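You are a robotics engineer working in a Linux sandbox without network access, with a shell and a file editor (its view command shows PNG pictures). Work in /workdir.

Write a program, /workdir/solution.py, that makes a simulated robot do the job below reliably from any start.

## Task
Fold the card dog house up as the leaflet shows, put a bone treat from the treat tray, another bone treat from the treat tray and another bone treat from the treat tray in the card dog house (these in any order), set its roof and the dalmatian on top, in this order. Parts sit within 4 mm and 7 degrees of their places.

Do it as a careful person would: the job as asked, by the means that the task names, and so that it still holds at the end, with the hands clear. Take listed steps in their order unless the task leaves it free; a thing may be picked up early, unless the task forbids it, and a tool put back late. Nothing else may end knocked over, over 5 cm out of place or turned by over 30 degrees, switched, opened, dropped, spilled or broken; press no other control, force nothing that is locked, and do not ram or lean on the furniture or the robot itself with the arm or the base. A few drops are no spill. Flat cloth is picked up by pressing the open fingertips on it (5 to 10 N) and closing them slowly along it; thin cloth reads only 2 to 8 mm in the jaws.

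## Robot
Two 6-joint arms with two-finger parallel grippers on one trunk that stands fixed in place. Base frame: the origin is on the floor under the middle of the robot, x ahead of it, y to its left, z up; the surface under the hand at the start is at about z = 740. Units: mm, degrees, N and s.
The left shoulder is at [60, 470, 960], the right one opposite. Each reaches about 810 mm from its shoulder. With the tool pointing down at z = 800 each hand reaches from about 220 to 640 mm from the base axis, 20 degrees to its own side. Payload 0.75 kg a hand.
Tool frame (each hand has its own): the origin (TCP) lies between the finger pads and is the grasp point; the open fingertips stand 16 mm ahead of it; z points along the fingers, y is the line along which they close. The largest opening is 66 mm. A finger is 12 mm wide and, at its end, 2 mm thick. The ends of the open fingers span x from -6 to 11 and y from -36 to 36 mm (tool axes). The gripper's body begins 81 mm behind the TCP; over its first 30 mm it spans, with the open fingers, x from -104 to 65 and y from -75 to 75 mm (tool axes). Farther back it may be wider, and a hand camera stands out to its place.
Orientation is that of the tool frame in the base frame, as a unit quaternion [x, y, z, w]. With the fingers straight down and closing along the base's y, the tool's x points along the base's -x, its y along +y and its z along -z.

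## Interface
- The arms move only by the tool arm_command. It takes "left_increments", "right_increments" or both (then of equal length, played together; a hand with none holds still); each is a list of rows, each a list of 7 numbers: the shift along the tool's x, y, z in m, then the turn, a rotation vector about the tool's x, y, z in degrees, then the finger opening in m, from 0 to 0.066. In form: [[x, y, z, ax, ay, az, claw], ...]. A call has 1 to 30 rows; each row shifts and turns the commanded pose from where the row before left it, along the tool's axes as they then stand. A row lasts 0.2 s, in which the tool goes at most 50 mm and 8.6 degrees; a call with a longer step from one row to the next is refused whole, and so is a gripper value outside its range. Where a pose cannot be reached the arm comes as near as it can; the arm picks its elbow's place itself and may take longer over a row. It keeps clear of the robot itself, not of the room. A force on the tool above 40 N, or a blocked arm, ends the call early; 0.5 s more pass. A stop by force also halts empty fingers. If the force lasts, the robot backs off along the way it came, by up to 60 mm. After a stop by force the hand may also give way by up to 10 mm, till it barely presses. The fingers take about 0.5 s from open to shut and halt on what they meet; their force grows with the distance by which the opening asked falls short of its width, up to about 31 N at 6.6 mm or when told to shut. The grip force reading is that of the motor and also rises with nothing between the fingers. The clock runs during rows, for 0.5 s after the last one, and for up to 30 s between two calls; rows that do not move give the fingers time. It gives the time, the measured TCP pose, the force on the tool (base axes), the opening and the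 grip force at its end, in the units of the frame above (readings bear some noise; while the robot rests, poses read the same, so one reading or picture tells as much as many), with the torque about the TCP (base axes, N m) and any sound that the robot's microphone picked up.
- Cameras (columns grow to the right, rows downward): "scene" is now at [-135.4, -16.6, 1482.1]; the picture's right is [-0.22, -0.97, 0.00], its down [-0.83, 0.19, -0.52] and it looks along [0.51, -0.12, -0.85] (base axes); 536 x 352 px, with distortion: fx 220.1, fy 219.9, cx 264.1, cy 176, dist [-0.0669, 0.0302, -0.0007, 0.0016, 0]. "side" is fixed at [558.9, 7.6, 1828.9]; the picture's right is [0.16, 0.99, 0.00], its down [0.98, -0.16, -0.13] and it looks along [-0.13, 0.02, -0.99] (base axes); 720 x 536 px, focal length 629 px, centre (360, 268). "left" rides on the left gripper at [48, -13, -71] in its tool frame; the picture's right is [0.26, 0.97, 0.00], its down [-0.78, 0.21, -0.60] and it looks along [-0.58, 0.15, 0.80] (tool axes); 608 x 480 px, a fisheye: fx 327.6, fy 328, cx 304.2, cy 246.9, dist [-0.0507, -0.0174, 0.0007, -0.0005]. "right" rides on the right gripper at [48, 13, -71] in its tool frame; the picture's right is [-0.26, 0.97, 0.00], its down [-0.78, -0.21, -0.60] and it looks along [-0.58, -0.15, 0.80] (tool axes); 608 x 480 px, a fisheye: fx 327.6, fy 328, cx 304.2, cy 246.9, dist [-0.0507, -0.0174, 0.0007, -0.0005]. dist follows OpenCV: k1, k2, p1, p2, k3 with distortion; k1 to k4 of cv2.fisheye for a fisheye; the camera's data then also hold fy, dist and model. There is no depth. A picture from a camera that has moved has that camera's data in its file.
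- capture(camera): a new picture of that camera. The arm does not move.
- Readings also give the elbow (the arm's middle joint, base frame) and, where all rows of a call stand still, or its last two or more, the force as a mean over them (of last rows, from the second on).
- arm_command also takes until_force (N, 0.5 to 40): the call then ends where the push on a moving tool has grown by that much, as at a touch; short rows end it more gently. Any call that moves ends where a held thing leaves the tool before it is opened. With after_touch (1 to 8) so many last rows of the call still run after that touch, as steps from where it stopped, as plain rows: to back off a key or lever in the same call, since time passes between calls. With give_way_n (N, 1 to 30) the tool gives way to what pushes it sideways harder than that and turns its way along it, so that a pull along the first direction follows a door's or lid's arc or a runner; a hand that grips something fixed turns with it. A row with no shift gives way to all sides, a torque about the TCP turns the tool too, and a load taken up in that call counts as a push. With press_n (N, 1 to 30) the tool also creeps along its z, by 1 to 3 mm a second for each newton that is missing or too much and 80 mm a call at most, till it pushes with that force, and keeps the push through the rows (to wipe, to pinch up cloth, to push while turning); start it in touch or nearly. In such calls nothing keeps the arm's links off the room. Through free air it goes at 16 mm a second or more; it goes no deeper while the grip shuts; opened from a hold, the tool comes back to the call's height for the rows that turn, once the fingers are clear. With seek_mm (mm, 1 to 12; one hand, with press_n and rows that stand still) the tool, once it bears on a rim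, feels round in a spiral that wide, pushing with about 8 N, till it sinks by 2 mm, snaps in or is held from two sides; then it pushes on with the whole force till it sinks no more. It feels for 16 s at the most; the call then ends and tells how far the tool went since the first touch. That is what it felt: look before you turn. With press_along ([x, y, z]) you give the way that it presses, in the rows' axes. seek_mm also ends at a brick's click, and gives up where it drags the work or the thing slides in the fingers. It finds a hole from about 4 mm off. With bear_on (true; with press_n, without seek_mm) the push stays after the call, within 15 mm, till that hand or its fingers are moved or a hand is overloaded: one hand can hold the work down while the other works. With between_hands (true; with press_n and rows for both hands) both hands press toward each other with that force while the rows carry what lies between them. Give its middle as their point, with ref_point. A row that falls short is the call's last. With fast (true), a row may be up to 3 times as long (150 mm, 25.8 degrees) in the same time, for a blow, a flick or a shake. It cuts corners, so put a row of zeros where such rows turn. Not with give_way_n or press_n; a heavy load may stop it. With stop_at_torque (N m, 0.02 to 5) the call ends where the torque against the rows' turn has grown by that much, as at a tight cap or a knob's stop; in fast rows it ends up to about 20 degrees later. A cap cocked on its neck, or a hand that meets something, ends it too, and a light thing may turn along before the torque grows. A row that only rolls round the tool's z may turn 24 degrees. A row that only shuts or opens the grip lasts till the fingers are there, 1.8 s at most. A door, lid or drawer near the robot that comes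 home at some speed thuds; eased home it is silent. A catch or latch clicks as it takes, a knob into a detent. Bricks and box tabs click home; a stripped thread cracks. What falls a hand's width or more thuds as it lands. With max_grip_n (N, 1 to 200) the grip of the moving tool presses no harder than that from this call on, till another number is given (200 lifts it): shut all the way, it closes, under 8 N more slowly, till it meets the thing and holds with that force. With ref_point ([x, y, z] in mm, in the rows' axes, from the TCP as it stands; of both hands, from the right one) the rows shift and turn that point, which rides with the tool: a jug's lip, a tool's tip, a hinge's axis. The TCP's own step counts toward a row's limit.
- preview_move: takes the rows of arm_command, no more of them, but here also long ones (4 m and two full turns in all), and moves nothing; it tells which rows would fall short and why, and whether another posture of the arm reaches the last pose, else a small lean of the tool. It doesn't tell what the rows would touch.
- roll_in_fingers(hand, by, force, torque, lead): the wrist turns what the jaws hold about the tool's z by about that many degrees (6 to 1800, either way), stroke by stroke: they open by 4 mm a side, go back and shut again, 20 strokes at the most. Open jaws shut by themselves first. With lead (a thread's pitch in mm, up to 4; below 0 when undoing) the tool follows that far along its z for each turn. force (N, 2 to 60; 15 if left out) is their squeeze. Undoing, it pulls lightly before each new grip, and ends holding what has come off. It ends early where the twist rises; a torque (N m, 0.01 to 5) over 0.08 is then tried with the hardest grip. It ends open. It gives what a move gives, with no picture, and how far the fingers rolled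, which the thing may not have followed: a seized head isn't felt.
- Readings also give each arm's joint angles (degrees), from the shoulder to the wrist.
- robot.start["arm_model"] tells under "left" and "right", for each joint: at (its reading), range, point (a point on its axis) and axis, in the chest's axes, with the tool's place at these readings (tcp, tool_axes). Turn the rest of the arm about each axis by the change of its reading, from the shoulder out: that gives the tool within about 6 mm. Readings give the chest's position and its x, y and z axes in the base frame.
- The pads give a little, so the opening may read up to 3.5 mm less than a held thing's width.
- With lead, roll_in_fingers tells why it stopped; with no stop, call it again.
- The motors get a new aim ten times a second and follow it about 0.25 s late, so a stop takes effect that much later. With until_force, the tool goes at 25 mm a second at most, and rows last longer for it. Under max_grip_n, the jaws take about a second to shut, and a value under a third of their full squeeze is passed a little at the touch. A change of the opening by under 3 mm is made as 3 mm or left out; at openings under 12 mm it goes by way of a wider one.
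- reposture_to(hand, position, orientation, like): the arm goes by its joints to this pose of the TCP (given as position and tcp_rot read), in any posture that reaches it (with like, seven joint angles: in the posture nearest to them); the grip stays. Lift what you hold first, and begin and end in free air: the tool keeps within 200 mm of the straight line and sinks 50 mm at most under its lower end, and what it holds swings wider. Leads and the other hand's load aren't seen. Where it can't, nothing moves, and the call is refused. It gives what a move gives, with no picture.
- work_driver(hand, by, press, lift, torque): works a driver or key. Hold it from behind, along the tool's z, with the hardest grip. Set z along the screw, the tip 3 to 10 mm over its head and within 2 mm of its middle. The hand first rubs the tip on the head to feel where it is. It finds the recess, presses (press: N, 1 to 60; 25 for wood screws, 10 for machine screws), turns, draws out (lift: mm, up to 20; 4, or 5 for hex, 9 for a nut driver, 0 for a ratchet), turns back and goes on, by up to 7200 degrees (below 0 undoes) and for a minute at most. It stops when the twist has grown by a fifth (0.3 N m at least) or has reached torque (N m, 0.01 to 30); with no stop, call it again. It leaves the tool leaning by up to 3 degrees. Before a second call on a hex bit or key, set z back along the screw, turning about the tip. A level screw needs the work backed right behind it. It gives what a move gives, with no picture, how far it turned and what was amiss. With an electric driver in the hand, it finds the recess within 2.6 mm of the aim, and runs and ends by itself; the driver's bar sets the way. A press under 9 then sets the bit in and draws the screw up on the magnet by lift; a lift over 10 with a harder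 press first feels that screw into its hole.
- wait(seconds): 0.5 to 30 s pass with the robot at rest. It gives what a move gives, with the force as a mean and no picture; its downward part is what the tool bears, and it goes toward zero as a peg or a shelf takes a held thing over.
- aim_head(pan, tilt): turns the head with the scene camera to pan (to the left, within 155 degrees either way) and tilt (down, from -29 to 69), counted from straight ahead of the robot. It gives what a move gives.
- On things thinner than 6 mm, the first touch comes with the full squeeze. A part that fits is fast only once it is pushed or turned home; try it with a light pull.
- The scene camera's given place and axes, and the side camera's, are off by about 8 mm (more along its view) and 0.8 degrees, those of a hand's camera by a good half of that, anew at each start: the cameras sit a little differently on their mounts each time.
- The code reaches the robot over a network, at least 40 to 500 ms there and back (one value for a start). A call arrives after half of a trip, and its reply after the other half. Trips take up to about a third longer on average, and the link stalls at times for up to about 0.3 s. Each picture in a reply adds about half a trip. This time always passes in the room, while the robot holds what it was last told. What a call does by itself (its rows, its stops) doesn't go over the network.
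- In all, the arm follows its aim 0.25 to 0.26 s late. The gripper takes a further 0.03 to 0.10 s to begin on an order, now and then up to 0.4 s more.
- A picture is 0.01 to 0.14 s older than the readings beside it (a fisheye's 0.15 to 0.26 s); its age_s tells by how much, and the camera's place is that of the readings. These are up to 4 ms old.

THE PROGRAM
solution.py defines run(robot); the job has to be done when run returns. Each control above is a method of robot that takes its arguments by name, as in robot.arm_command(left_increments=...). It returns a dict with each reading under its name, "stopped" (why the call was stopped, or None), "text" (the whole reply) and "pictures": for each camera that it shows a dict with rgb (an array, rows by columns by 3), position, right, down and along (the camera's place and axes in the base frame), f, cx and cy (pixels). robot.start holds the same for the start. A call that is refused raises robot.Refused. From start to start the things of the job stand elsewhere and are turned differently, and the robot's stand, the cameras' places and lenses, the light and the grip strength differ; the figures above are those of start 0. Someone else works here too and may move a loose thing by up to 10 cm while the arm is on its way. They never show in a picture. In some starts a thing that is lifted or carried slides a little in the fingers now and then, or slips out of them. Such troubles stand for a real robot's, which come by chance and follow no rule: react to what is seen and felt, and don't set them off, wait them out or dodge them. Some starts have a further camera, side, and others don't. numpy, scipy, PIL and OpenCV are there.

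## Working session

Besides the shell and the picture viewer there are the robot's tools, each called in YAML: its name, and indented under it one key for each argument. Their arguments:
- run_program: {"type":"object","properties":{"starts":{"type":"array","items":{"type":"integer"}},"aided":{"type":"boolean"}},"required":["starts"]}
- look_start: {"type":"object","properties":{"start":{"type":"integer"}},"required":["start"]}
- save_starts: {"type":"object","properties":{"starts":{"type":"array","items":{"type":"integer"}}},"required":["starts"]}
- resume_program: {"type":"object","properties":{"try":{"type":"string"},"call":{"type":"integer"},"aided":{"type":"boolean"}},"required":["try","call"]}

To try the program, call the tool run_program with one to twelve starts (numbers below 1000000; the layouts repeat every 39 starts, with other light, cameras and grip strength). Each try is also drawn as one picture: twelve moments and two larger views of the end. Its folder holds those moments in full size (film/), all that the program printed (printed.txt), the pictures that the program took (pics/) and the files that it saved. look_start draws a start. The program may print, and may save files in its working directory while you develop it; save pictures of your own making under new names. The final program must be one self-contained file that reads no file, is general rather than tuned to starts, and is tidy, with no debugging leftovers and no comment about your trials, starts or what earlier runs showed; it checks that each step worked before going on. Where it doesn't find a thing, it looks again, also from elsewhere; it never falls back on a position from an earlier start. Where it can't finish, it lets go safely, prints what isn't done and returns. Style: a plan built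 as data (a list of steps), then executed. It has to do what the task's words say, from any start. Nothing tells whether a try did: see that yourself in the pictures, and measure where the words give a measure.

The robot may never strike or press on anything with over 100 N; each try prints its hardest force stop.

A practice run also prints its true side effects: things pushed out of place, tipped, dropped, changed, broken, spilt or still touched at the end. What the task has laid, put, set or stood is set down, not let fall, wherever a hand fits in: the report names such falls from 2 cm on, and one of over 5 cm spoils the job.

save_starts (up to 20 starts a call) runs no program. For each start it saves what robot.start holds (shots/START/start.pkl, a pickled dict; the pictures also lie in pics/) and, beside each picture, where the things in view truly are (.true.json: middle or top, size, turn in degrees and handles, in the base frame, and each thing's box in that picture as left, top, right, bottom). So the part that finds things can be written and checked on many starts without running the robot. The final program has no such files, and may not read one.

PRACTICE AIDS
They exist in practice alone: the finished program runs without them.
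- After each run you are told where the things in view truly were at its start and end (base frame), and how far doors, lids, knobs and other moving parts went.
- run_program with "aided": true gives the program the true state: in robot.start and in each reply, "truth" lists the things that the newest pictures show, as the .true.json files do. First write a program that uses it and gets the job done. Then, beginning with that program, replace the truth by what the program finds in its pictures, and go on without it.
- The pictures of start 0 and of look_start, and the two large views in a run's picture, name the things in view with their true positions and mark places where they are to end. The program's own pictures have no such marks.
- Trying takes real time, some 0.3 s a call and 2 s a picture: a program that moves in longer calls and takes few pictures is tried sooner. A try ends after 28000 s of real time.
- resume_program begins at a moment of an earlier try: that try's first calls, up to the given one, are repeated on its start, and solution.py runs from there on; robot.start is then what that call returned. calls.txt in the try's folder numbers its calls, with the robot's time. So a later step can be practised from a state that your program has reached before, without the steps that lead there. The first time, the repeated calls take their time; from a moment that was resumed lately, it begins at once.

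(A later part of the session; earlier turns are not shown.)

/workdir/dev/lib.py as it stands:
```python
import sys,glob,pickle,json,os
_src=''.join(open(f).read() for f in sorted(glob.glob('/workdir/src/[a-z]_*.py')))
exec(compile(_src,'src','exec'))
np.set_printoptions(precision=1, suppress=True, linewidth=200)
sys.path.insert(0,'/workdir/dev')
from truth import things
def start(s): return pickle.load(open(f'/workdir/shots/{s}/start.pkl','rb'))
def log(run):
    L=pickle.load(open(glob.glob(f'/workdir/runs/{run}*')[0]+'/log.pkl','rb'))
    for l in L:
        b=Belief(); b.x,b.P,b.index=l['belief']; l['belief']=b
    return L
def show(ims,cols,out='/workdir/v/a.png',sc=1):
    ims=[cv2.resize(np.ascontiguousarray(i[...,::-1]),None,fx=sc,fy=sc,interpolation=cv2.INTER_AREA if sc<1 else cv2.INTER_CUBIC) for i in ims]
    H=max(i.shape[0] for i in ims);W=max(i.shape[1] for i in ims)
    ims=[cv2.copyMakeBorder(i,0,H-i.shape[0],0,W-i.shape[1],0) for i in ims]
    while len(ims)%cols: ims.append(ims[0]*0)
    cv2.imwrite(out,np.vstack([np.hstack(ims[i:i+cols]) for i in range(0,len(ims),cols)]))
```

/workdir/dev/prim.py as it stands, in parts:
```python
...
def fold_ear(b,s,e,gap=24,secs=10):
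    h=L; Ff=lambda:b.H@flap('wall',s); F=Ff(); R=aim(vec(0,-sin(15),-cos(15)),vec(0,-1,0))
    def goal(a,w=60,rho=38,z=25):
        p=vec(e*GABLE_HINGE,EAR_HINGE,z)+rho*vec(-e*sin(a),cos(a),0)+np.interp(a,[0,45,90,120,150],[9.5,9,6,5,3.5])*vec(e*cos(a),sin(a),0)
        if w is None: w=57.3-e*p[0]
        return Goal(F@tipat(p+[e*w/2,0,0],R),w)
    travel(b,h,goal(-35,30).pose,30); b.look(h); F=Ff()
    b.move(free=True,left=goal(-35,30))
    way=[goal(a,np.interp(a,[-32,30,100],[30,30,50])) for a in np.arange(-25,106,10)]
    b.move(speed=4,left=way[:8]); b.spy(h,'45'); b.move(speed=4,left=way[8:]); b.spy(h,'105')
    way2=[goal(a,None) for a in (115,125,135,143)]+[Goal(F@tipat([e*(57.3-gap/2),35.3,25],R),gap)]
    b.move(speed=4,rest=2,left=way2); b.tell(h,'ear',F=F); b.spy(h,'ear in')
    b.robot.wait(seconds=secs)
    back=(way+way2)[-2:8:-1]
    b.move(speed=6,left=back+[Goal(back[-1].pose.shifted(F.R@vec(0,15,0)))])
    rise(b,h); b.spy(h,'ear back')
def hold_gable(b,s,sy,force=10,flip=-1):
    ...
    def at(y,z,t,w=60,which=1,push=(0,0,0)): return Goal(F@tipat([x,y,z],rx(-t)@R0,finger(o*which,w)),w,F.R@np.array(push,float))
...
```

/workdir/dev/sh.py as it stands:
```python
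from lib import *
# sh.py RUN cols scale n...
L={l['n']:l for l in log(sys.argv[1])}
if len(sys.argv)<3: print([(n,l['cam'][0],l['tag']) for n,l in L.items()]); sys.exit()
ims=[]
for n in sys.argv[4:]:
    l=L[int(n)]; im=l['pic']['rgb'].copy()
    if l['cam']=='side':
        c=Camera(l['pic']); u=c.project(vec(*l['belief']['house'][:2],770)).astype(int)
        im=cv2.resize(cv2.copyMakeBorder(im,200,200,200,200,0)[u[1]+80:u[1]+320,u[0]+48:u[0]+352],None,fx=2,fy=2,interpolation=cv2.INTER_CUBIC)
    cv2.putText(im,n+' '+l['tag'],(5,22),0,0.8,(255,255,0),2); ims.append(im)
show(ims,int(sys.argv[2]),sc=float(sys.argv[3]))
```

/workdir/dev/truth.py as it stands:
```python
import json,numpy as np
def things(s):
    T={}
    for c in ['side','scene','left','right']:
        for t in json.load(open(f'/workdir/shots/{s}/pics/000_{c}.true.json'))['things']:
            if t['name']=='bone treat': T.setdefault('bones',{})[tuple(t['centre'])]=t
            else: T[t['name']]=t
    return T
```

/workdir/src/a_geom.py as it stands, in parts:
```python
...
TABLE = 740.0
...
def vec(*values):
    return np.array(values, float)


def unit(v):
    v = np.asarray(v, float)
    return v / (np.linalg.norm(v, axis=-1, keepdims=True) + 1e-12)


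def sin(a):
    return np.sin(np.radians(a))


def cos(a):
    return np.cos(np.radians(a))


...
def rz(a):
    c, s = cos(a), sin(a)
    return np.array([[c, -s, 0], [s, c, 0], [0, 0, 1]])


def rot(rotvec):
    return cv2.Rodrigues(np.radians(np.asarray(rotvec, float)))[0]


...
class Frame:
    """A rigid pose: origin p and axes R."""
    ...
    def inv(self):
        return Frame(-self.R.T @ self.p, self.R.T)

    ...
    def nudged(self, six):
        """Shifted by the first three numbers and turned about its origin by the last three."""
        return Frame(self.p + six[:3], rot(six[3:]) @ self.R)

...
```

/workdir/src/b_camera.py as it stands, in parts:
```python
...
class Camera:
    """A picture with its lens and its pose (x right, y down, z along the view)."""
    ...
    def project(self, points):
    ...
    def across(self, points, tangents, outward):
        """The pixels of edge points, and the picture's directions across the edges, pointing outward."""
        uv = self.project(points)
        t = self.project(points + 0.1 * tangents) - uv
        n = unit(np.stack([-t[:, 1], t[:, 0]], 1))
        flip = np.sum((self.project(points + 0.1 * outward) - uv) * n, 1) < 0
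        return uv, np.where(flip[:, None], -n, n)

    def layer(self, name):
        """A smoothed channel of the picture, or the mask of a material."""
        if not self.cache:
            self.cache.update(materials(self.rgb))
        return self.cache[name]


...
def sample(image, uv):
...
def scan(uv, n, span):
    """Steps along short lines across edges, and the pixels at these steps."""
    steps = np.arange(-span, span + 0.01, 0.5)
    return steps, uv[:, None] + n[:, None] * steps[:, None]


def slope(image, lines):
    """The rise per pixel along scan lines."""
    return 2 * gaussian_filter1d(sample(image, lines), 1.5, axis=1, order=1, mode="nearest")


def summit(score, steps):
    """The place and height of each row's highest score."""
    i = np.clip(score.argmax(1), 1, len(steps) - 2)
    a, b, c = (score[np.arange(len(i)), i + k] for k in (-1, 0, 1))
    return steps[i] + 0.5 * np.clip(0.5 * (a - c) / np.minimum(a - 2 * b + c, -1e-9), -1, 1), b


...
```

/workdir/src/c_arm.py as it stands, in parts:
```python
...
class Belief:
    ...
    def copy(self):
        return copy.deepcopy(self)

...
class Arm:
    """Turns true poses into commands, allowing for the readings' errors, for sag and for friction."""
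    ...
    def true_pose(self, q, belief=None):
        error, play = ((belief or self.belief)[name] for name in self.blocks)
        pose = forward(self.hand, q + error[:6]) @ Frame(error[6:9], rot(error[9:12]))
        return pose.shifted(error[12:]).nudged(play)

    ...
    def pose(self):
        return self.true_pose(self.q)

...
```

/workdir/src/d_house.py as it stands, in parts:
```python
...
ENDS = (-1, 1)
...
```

View /workdir/v/a.png

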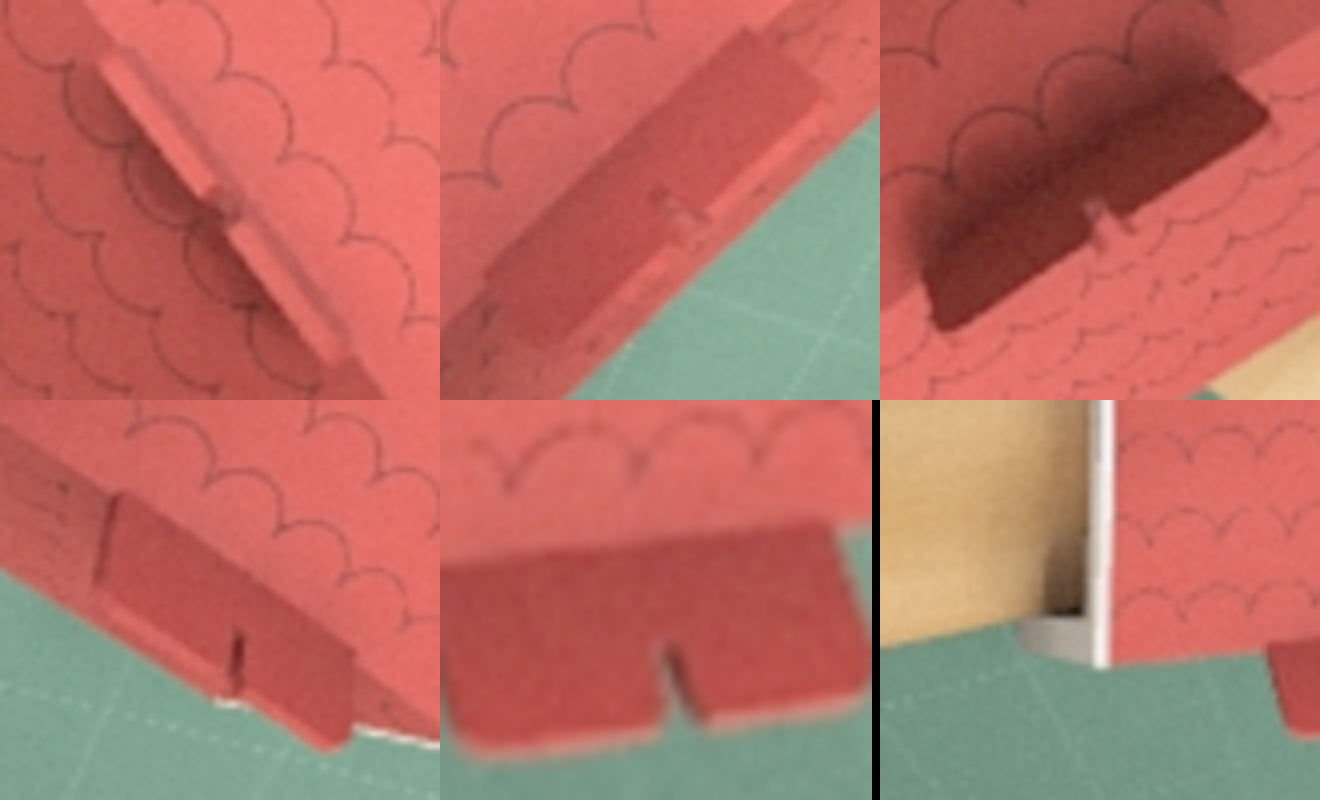

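```bash
cd /workdir/dev; cat > roof0.py <<'E'
from lib import *
LL={l['n']:l for l in log('028')}
def cam(l,b=None):
    b=b or l['belief']; h=l['cam']; q,mp,mR,w=l['arms'][h]
    a=Arm.__new__(Arm); a.hand=h; a.blocks=[h+' error',h+' play']; a.belief=b
    return Camera(l['pic']).at(a.true_pose(q)@Frame(mp,mR))
def redness(c):
    r,g=c.layer('red'),c.layer('green'); return 200*(r-g)/(r+g+8)
ns=[309,313,317,321,325,329]
C=[cam(LL[n]) for n in ns]
def model(W,sl,Ly):
    P,T,O=[],[],[]
    for s in ENDS:
        d=vec(s*cos(sl),0,-sin(sl)); n=vec(s*sin(sl),0,cos(sl)); l=W/cos(sl)
        for y in np.linspace(-55,55,20): P.append(d*l+[0,y,0]); T.append([0,1,0]); O.append((d,n))
        for e in ENDS:
            for u in np.linspace(5,92,18): P.append(d*u+[0,e*Ly,0]); T.append(d); O.append((vec(0,e,0),n))
    return np.array(P),np.array(T),np.array([o[0] for o in O]),np.array([o[1] for o in O])
def frame(x): return Frame(x[:3],rot([x[3],x[4],0])@rz(x[5]))
x=np.r_[438,-321,816,0,5,-23,81,34.3,61.5,np.zeros(6*len(ns))]
for span in (20,14,10,6,4,3):
    M=[]
    P,T,O,N=model(*x[6:9]); F=frame(x)
    for k,c0 in enumerate(C):
        c=c0.at(c0.pose.nudged(x[9+6*k:15+6*k]))
        uv,n=c.across(F(P),T@F.R.T,O@F.R.T); steps,lines=scan(uv,n,span)
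        off,st=summit(-slope(redness(c),lines)*sample(c.layer('roof'),lines-3*n[:,None]),steps)
        ok=(st>8)&(np.sum(unit(c.pose.p-F(P))*(N@F.R.T),1)>.15)&(sample(c.layer('grey'),uv+n*(off[:,None]+3))>45)
        M.append((ok,uv+n*off[:,None],n))
    def res(x):
        P=frame(x)(model(*x[6:9])[0]); out=[]
        for k,(ok,seen,n) in enumerate(M):
            c=C[k].at(C[k].pose.nudged(x[9+6*k:15+6*k])); out.append(np.sum((c.project(P)-seen)*n,1)[ok])
        return np.r_[np.concatenate(out),x[9:]/np.tile([1.2,1.2,1,.3,.3,.3],len(ns))]
    x=least_squares(res,x,loss='cauchy',f_scale=span/4).x; r=res(x)[:-36]
    print(span,len(r),np.median(np.abs(r)).round(2),x[:9])
print(x[9:].reshape(-1,6)); F=frame(x)
C=[c.at(c.pose.nudged(x[9+6*k:15+6*k])) for k,c in enumerate(C)]
def rect(c,F,U,V,f):
    u,v=np.meshgrid(U,V); return sample(c.rgb,c.project(F(f(u,v))))
ims=[]
U,V=np.arange(-35,35,.16),np.arange(32,-8,-.16)
for c in C+[cam(LL[341])]:
    s=np.sign(F.inv()(c.pose.p)[0])
    im=rect(c,F,U,V,lambda u,v:np.stack([s*2+0*u,u,v],-1)); im=(255*(im/255.)**.7).astype(np.uint8)
    for g in range(-30,31,10): im[::4,int((g+35)/.16)]=0
    for g in range(0,31,10): im[int((32-g)/.16),::4]=0
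    ims.append(im)
U,V=np.arange(-35,35,.16),np.arange(20,-20,-.16)
for zz in (22,25):
    im=rect(C[0],F,U,V,lambda u,v:np.stack([v,u,zz+0*u],-1)); im=(255*(im/255.)**.7).astype(np.uint8)
    for g in range(-30,31,10): im[::4,int((g+35)/.16)]=0
    for g in range(-10,11,10): im[int((20-g)/.16),::4]=0
    ims.append(im)
show(ims,3)
pickle.dump((x,[(c.pose.p,c.pose.R) for c in C]),open('/tmp/roof.pkl','wb'))
E
python3 roof0.py
```

```text
20 628 0.17 [ 441.2 -321.3  811.3    1.9    5.2  -22.4   82.2   34.    60.7]
14 634 0.15 [ 441.3 -321.3  811.     1.9    5.3  -22.4   82.3   33.9   60.7]
10 634 0.15 [ 441.3 -321.3  811.1    1.9    5.3  -22.4   82.2   33.9   60.7]
6 632 0.14 [ 441.3 -321.3  811.2    1.9    5.3  -22.4   82.2   33.9   60.7]
4 629 0.14 [ 441.2 -321.3  811.2    1.9    5.3  -22.4   82.2   33.9   60.7]
3 628 0.14 [ 441.2 -321.3  811.2    1.9    5.3  -22.4   82.2   33.9   60.7]
[[-0.2 -0.1 -0.1 -0.1  0.1  0.1]
 [ 0.2 -0.5  0.4 -0.  -0.1 -0.1]
 [ 0.1  0.3 -0.1  0.1  0.   0. ]
 [ 0.1  0.2 -0.1  0.1 -0.1 -0. ]
 [-0.3  0.2 -0.3 -0.1 -0.   0. ]
 [ 0.2 -0.1  0.2  0.1  0.  -0.1]]
```

View /workdir/v/a.png

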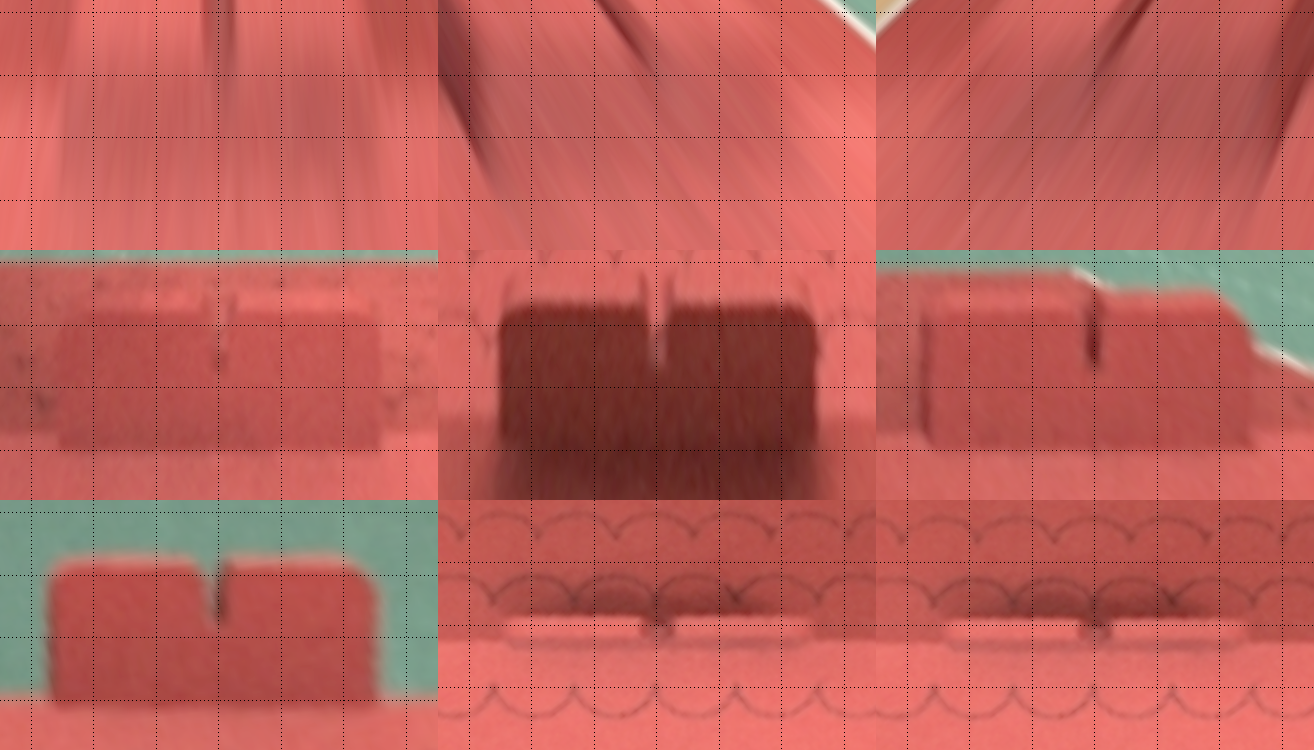

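```bash
cd /workdir/dev; cat > dog0.py <<'E'
from lib import *
LL={l['n']:l for l in log('028')}
def cam(l,b=None):
    b=b or l['belief']; h=l['cam']; q,mp,mR,w=l['arms'][h]
    a=Arm.__new__(Arm); a.hand=h; a.blocks=[h+' error',h+' play']; a.belief=b
    return Camera(l['pic']).at(a.true_pose(q)@Frame(mp,mR))
F=Frame(vec(289,-365,804),rz(-99))
ims=[]; k=.2
for n in (337,341,345,349,317,333):
    c=cam(LL[n]); s=np.sign(F.inv()(c.pose.p)[1])
    u,v=np.meshgrid(np.arange(-45,45,k),np.arange(55,-55,-k))
    im=sample(c.rgb,c.project(F(np.stack([u,s+0*u,v],-1))))
    for g in range(-40,41,10): im[::4,int((g+45)/k)]=0,0,255
    for g in range(-50,51,10): im[int((55-g)/k),::4]=0,0,255
    ims.append(im)
show(ims[:3],3)
E
python3 dog0.py
```

```text
(no output)
```

View /workdir/v/a.png

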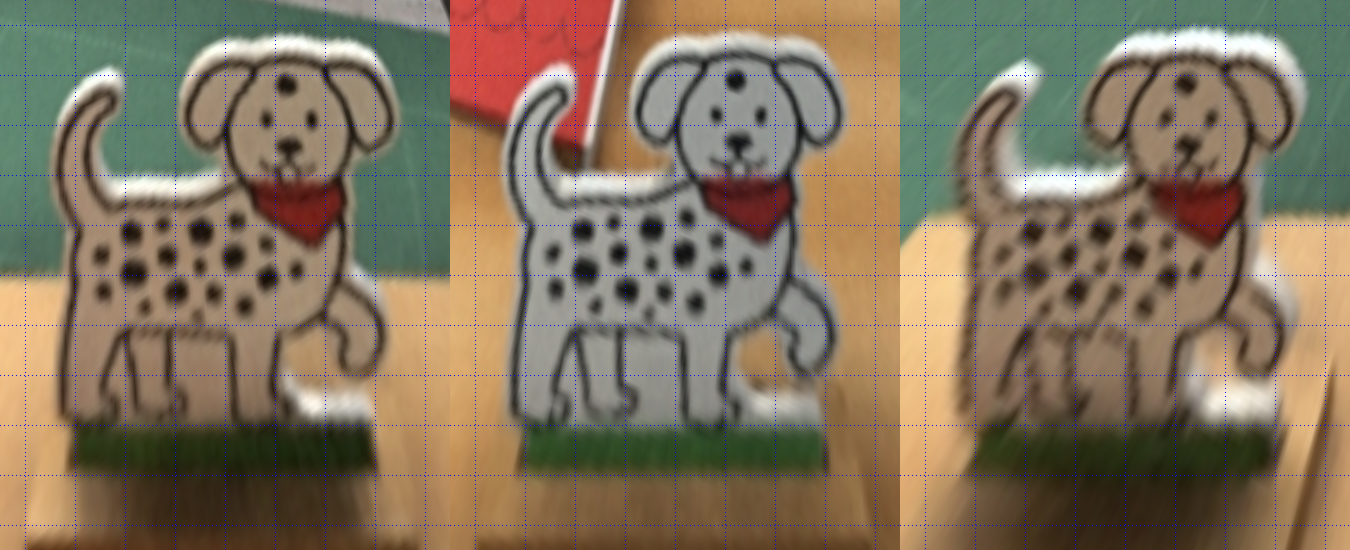

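```bash
cd /workdir/dev; python3 sh.py 020; python3 sh.py 019;  python3 sh.py 018; python3 - <<'E'
from lib import *
L=log('020')
ims=[]
for l in L:
    if l['tag'] in('ear back','half','ear in'):
        im=l['pic']['rgb'].copy(); cv2.putText(im,'%d %s %s'%(l['n'],l['tag'],l['belief']['folds'][4:6].round()),(5,22),0,0.7,(255,255,0),2); ims.append(im)
show(ims[:6],3,sc=.75)
E
```

```text
[(187, 'r', ''), (189, 'r', ''), (196, 's', 'held'), (198, 'l', ''), (201, 'l', 'half'), (203, 'l', 'ear in'), (207, 'l', 'ear back'), (212, 'r', ''), (214, 'r', ''), (219, 's', 'held'), (221, 'l', ''), (224, 'l', 'half'), (226, 'l', 'ear in'), (230, 'l', 'ear back'), (232, 'l', ''), (234, 'l', ''), (241, 'l', 'lifted'), (245, 'l', ''), (247, 'l', ''), (255, 'l', 'lifted'), (259, 'l', ''), (261, 'l', ''), (269, 'l', 'lifted'), (273, 'l', ''), (275, 'l', ''), (280, 'l', 'lifted')]
[(178, 'l', ''), (185, 's', 'shifted'), (187, 'r', ''), (189, 'r', ''), (194, 'l', ''), (197, 'l', '45'), (199, 'l', '105'), (201, 'l', 'ear in'), (205, 'l', 'ear back'), (207, 'l', ''), (210, 'l', '45'), (212, 'l', '105'), (214, 'l', 'ear in'), (218, 'l', 'ear back')]
[(3, 's', ''), (5, 'l', ''), (7, 'l', ''), (17, 's', 'shifted'), (19, 'l', ''), (21, 'l', ''), (28, 's', 'shifted'), (30, 'l', ''), (32, 'l', ''), (39, 's', 'shifted'), (41, 'l', ''), (43, 'l', ''), (53, 's', 'shifted'), (55, 'l', ''), (57, 'l', ''), (64, 's', 'shifted'), (66, 'r', ''), (68, 'r', ''), (75, 'l', ''), (77, 'l', ''), (86, 'l', 'lifted'), (88, 'l', 'pushed'), (91, 'l', 'back'), (94, 'l', ''), (98, 'l', 'pushed'), (101, 'l', 'back'), (107, 's', ''), (109, 'l', ''), (117, 's', 'shifted'), (119, 'r', ''), (126, 's', 'shifted'), (128, 'r', ''), (130, 'r', ''), (135, 'l', ''), (137, 'l', ''), (146, 'l', 'lifted'), (148, 'l', 'pushed'), (151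, 'l', 'back'), (154, 'l', ''), (156, 'l', ''), (165, 'l', 'lifted'), (167, 'l', 'pushed'), (170, 'l', 'back'), (176, 's', '')]
```

View /workdir/v/a.png

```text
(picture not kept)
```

```bash
cd /workdir; ls runs/028_start6 runs/028_start6/pics | head -30; cat runs/028_start6/pics/$(ls runs/028_start6/pics | grep json | head -1) | head -c 600; echo; du -sh runs; df -h /workdir | tail -1; cd dev; python3 - <<'E'
from lib import *
ims=[]
for s in (0,6,13,18,20,28,30,36):
    c=Camera(start(s)['pictures']['scene'])
    X,Y=np.meshgrid(np.arange(760,140,-2.),np.arange(620,-620,-2.),indexing='ij')
    uv=c.project(np.stack([X,Y,TABLE+0*X],-1)); im=sample(c.rgb,uv).copy(); m=sample(c.layer('mat'),uv)>.5
    im[m]=im[m]//2; im[::50,:]=im[::50,:]//2+60; im[:,10::50]=im[:,10::50]//2+60
    cv2.putText(im,str(s),(5,22),0,0.7,(255,255,0),2); ims.append(im)
show(ims,2)
E
```

```text
runs/028_start6:
calls.txt
film
film.png
log.pkl
pics
printed.txt
solution.py

runs/028_start6/pics:
358_left.json
358_left.png
363_right.json
363_right.png
368_right.json
368_right.png
372_right.json
372_right.png
376_right.json
376_right.png
380_right.json
380_right.png
385_right.json
385_right.png
389_right.json
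389_right.png
393_right.json
393_right.png
397_right.json
397_right.png
{"position": [401.3, 35.0, 987.5], "right": [-0.96, -0.2797, 0.005], "down": [-0.2288, 0.7951, 0.5617], "along": [-0.1611, 0.5382, -0.8273], "f": 327.6, "cx": 304.2, "cy": 246.9, "fy": 328.0, "dist": [-0.0507, -0.0174, 0.0007, -0.0005], "model": "fisheye", "age_s": 0.223}
609M	runs
/dev/vda        252G  2.2G   79G   3% /
```

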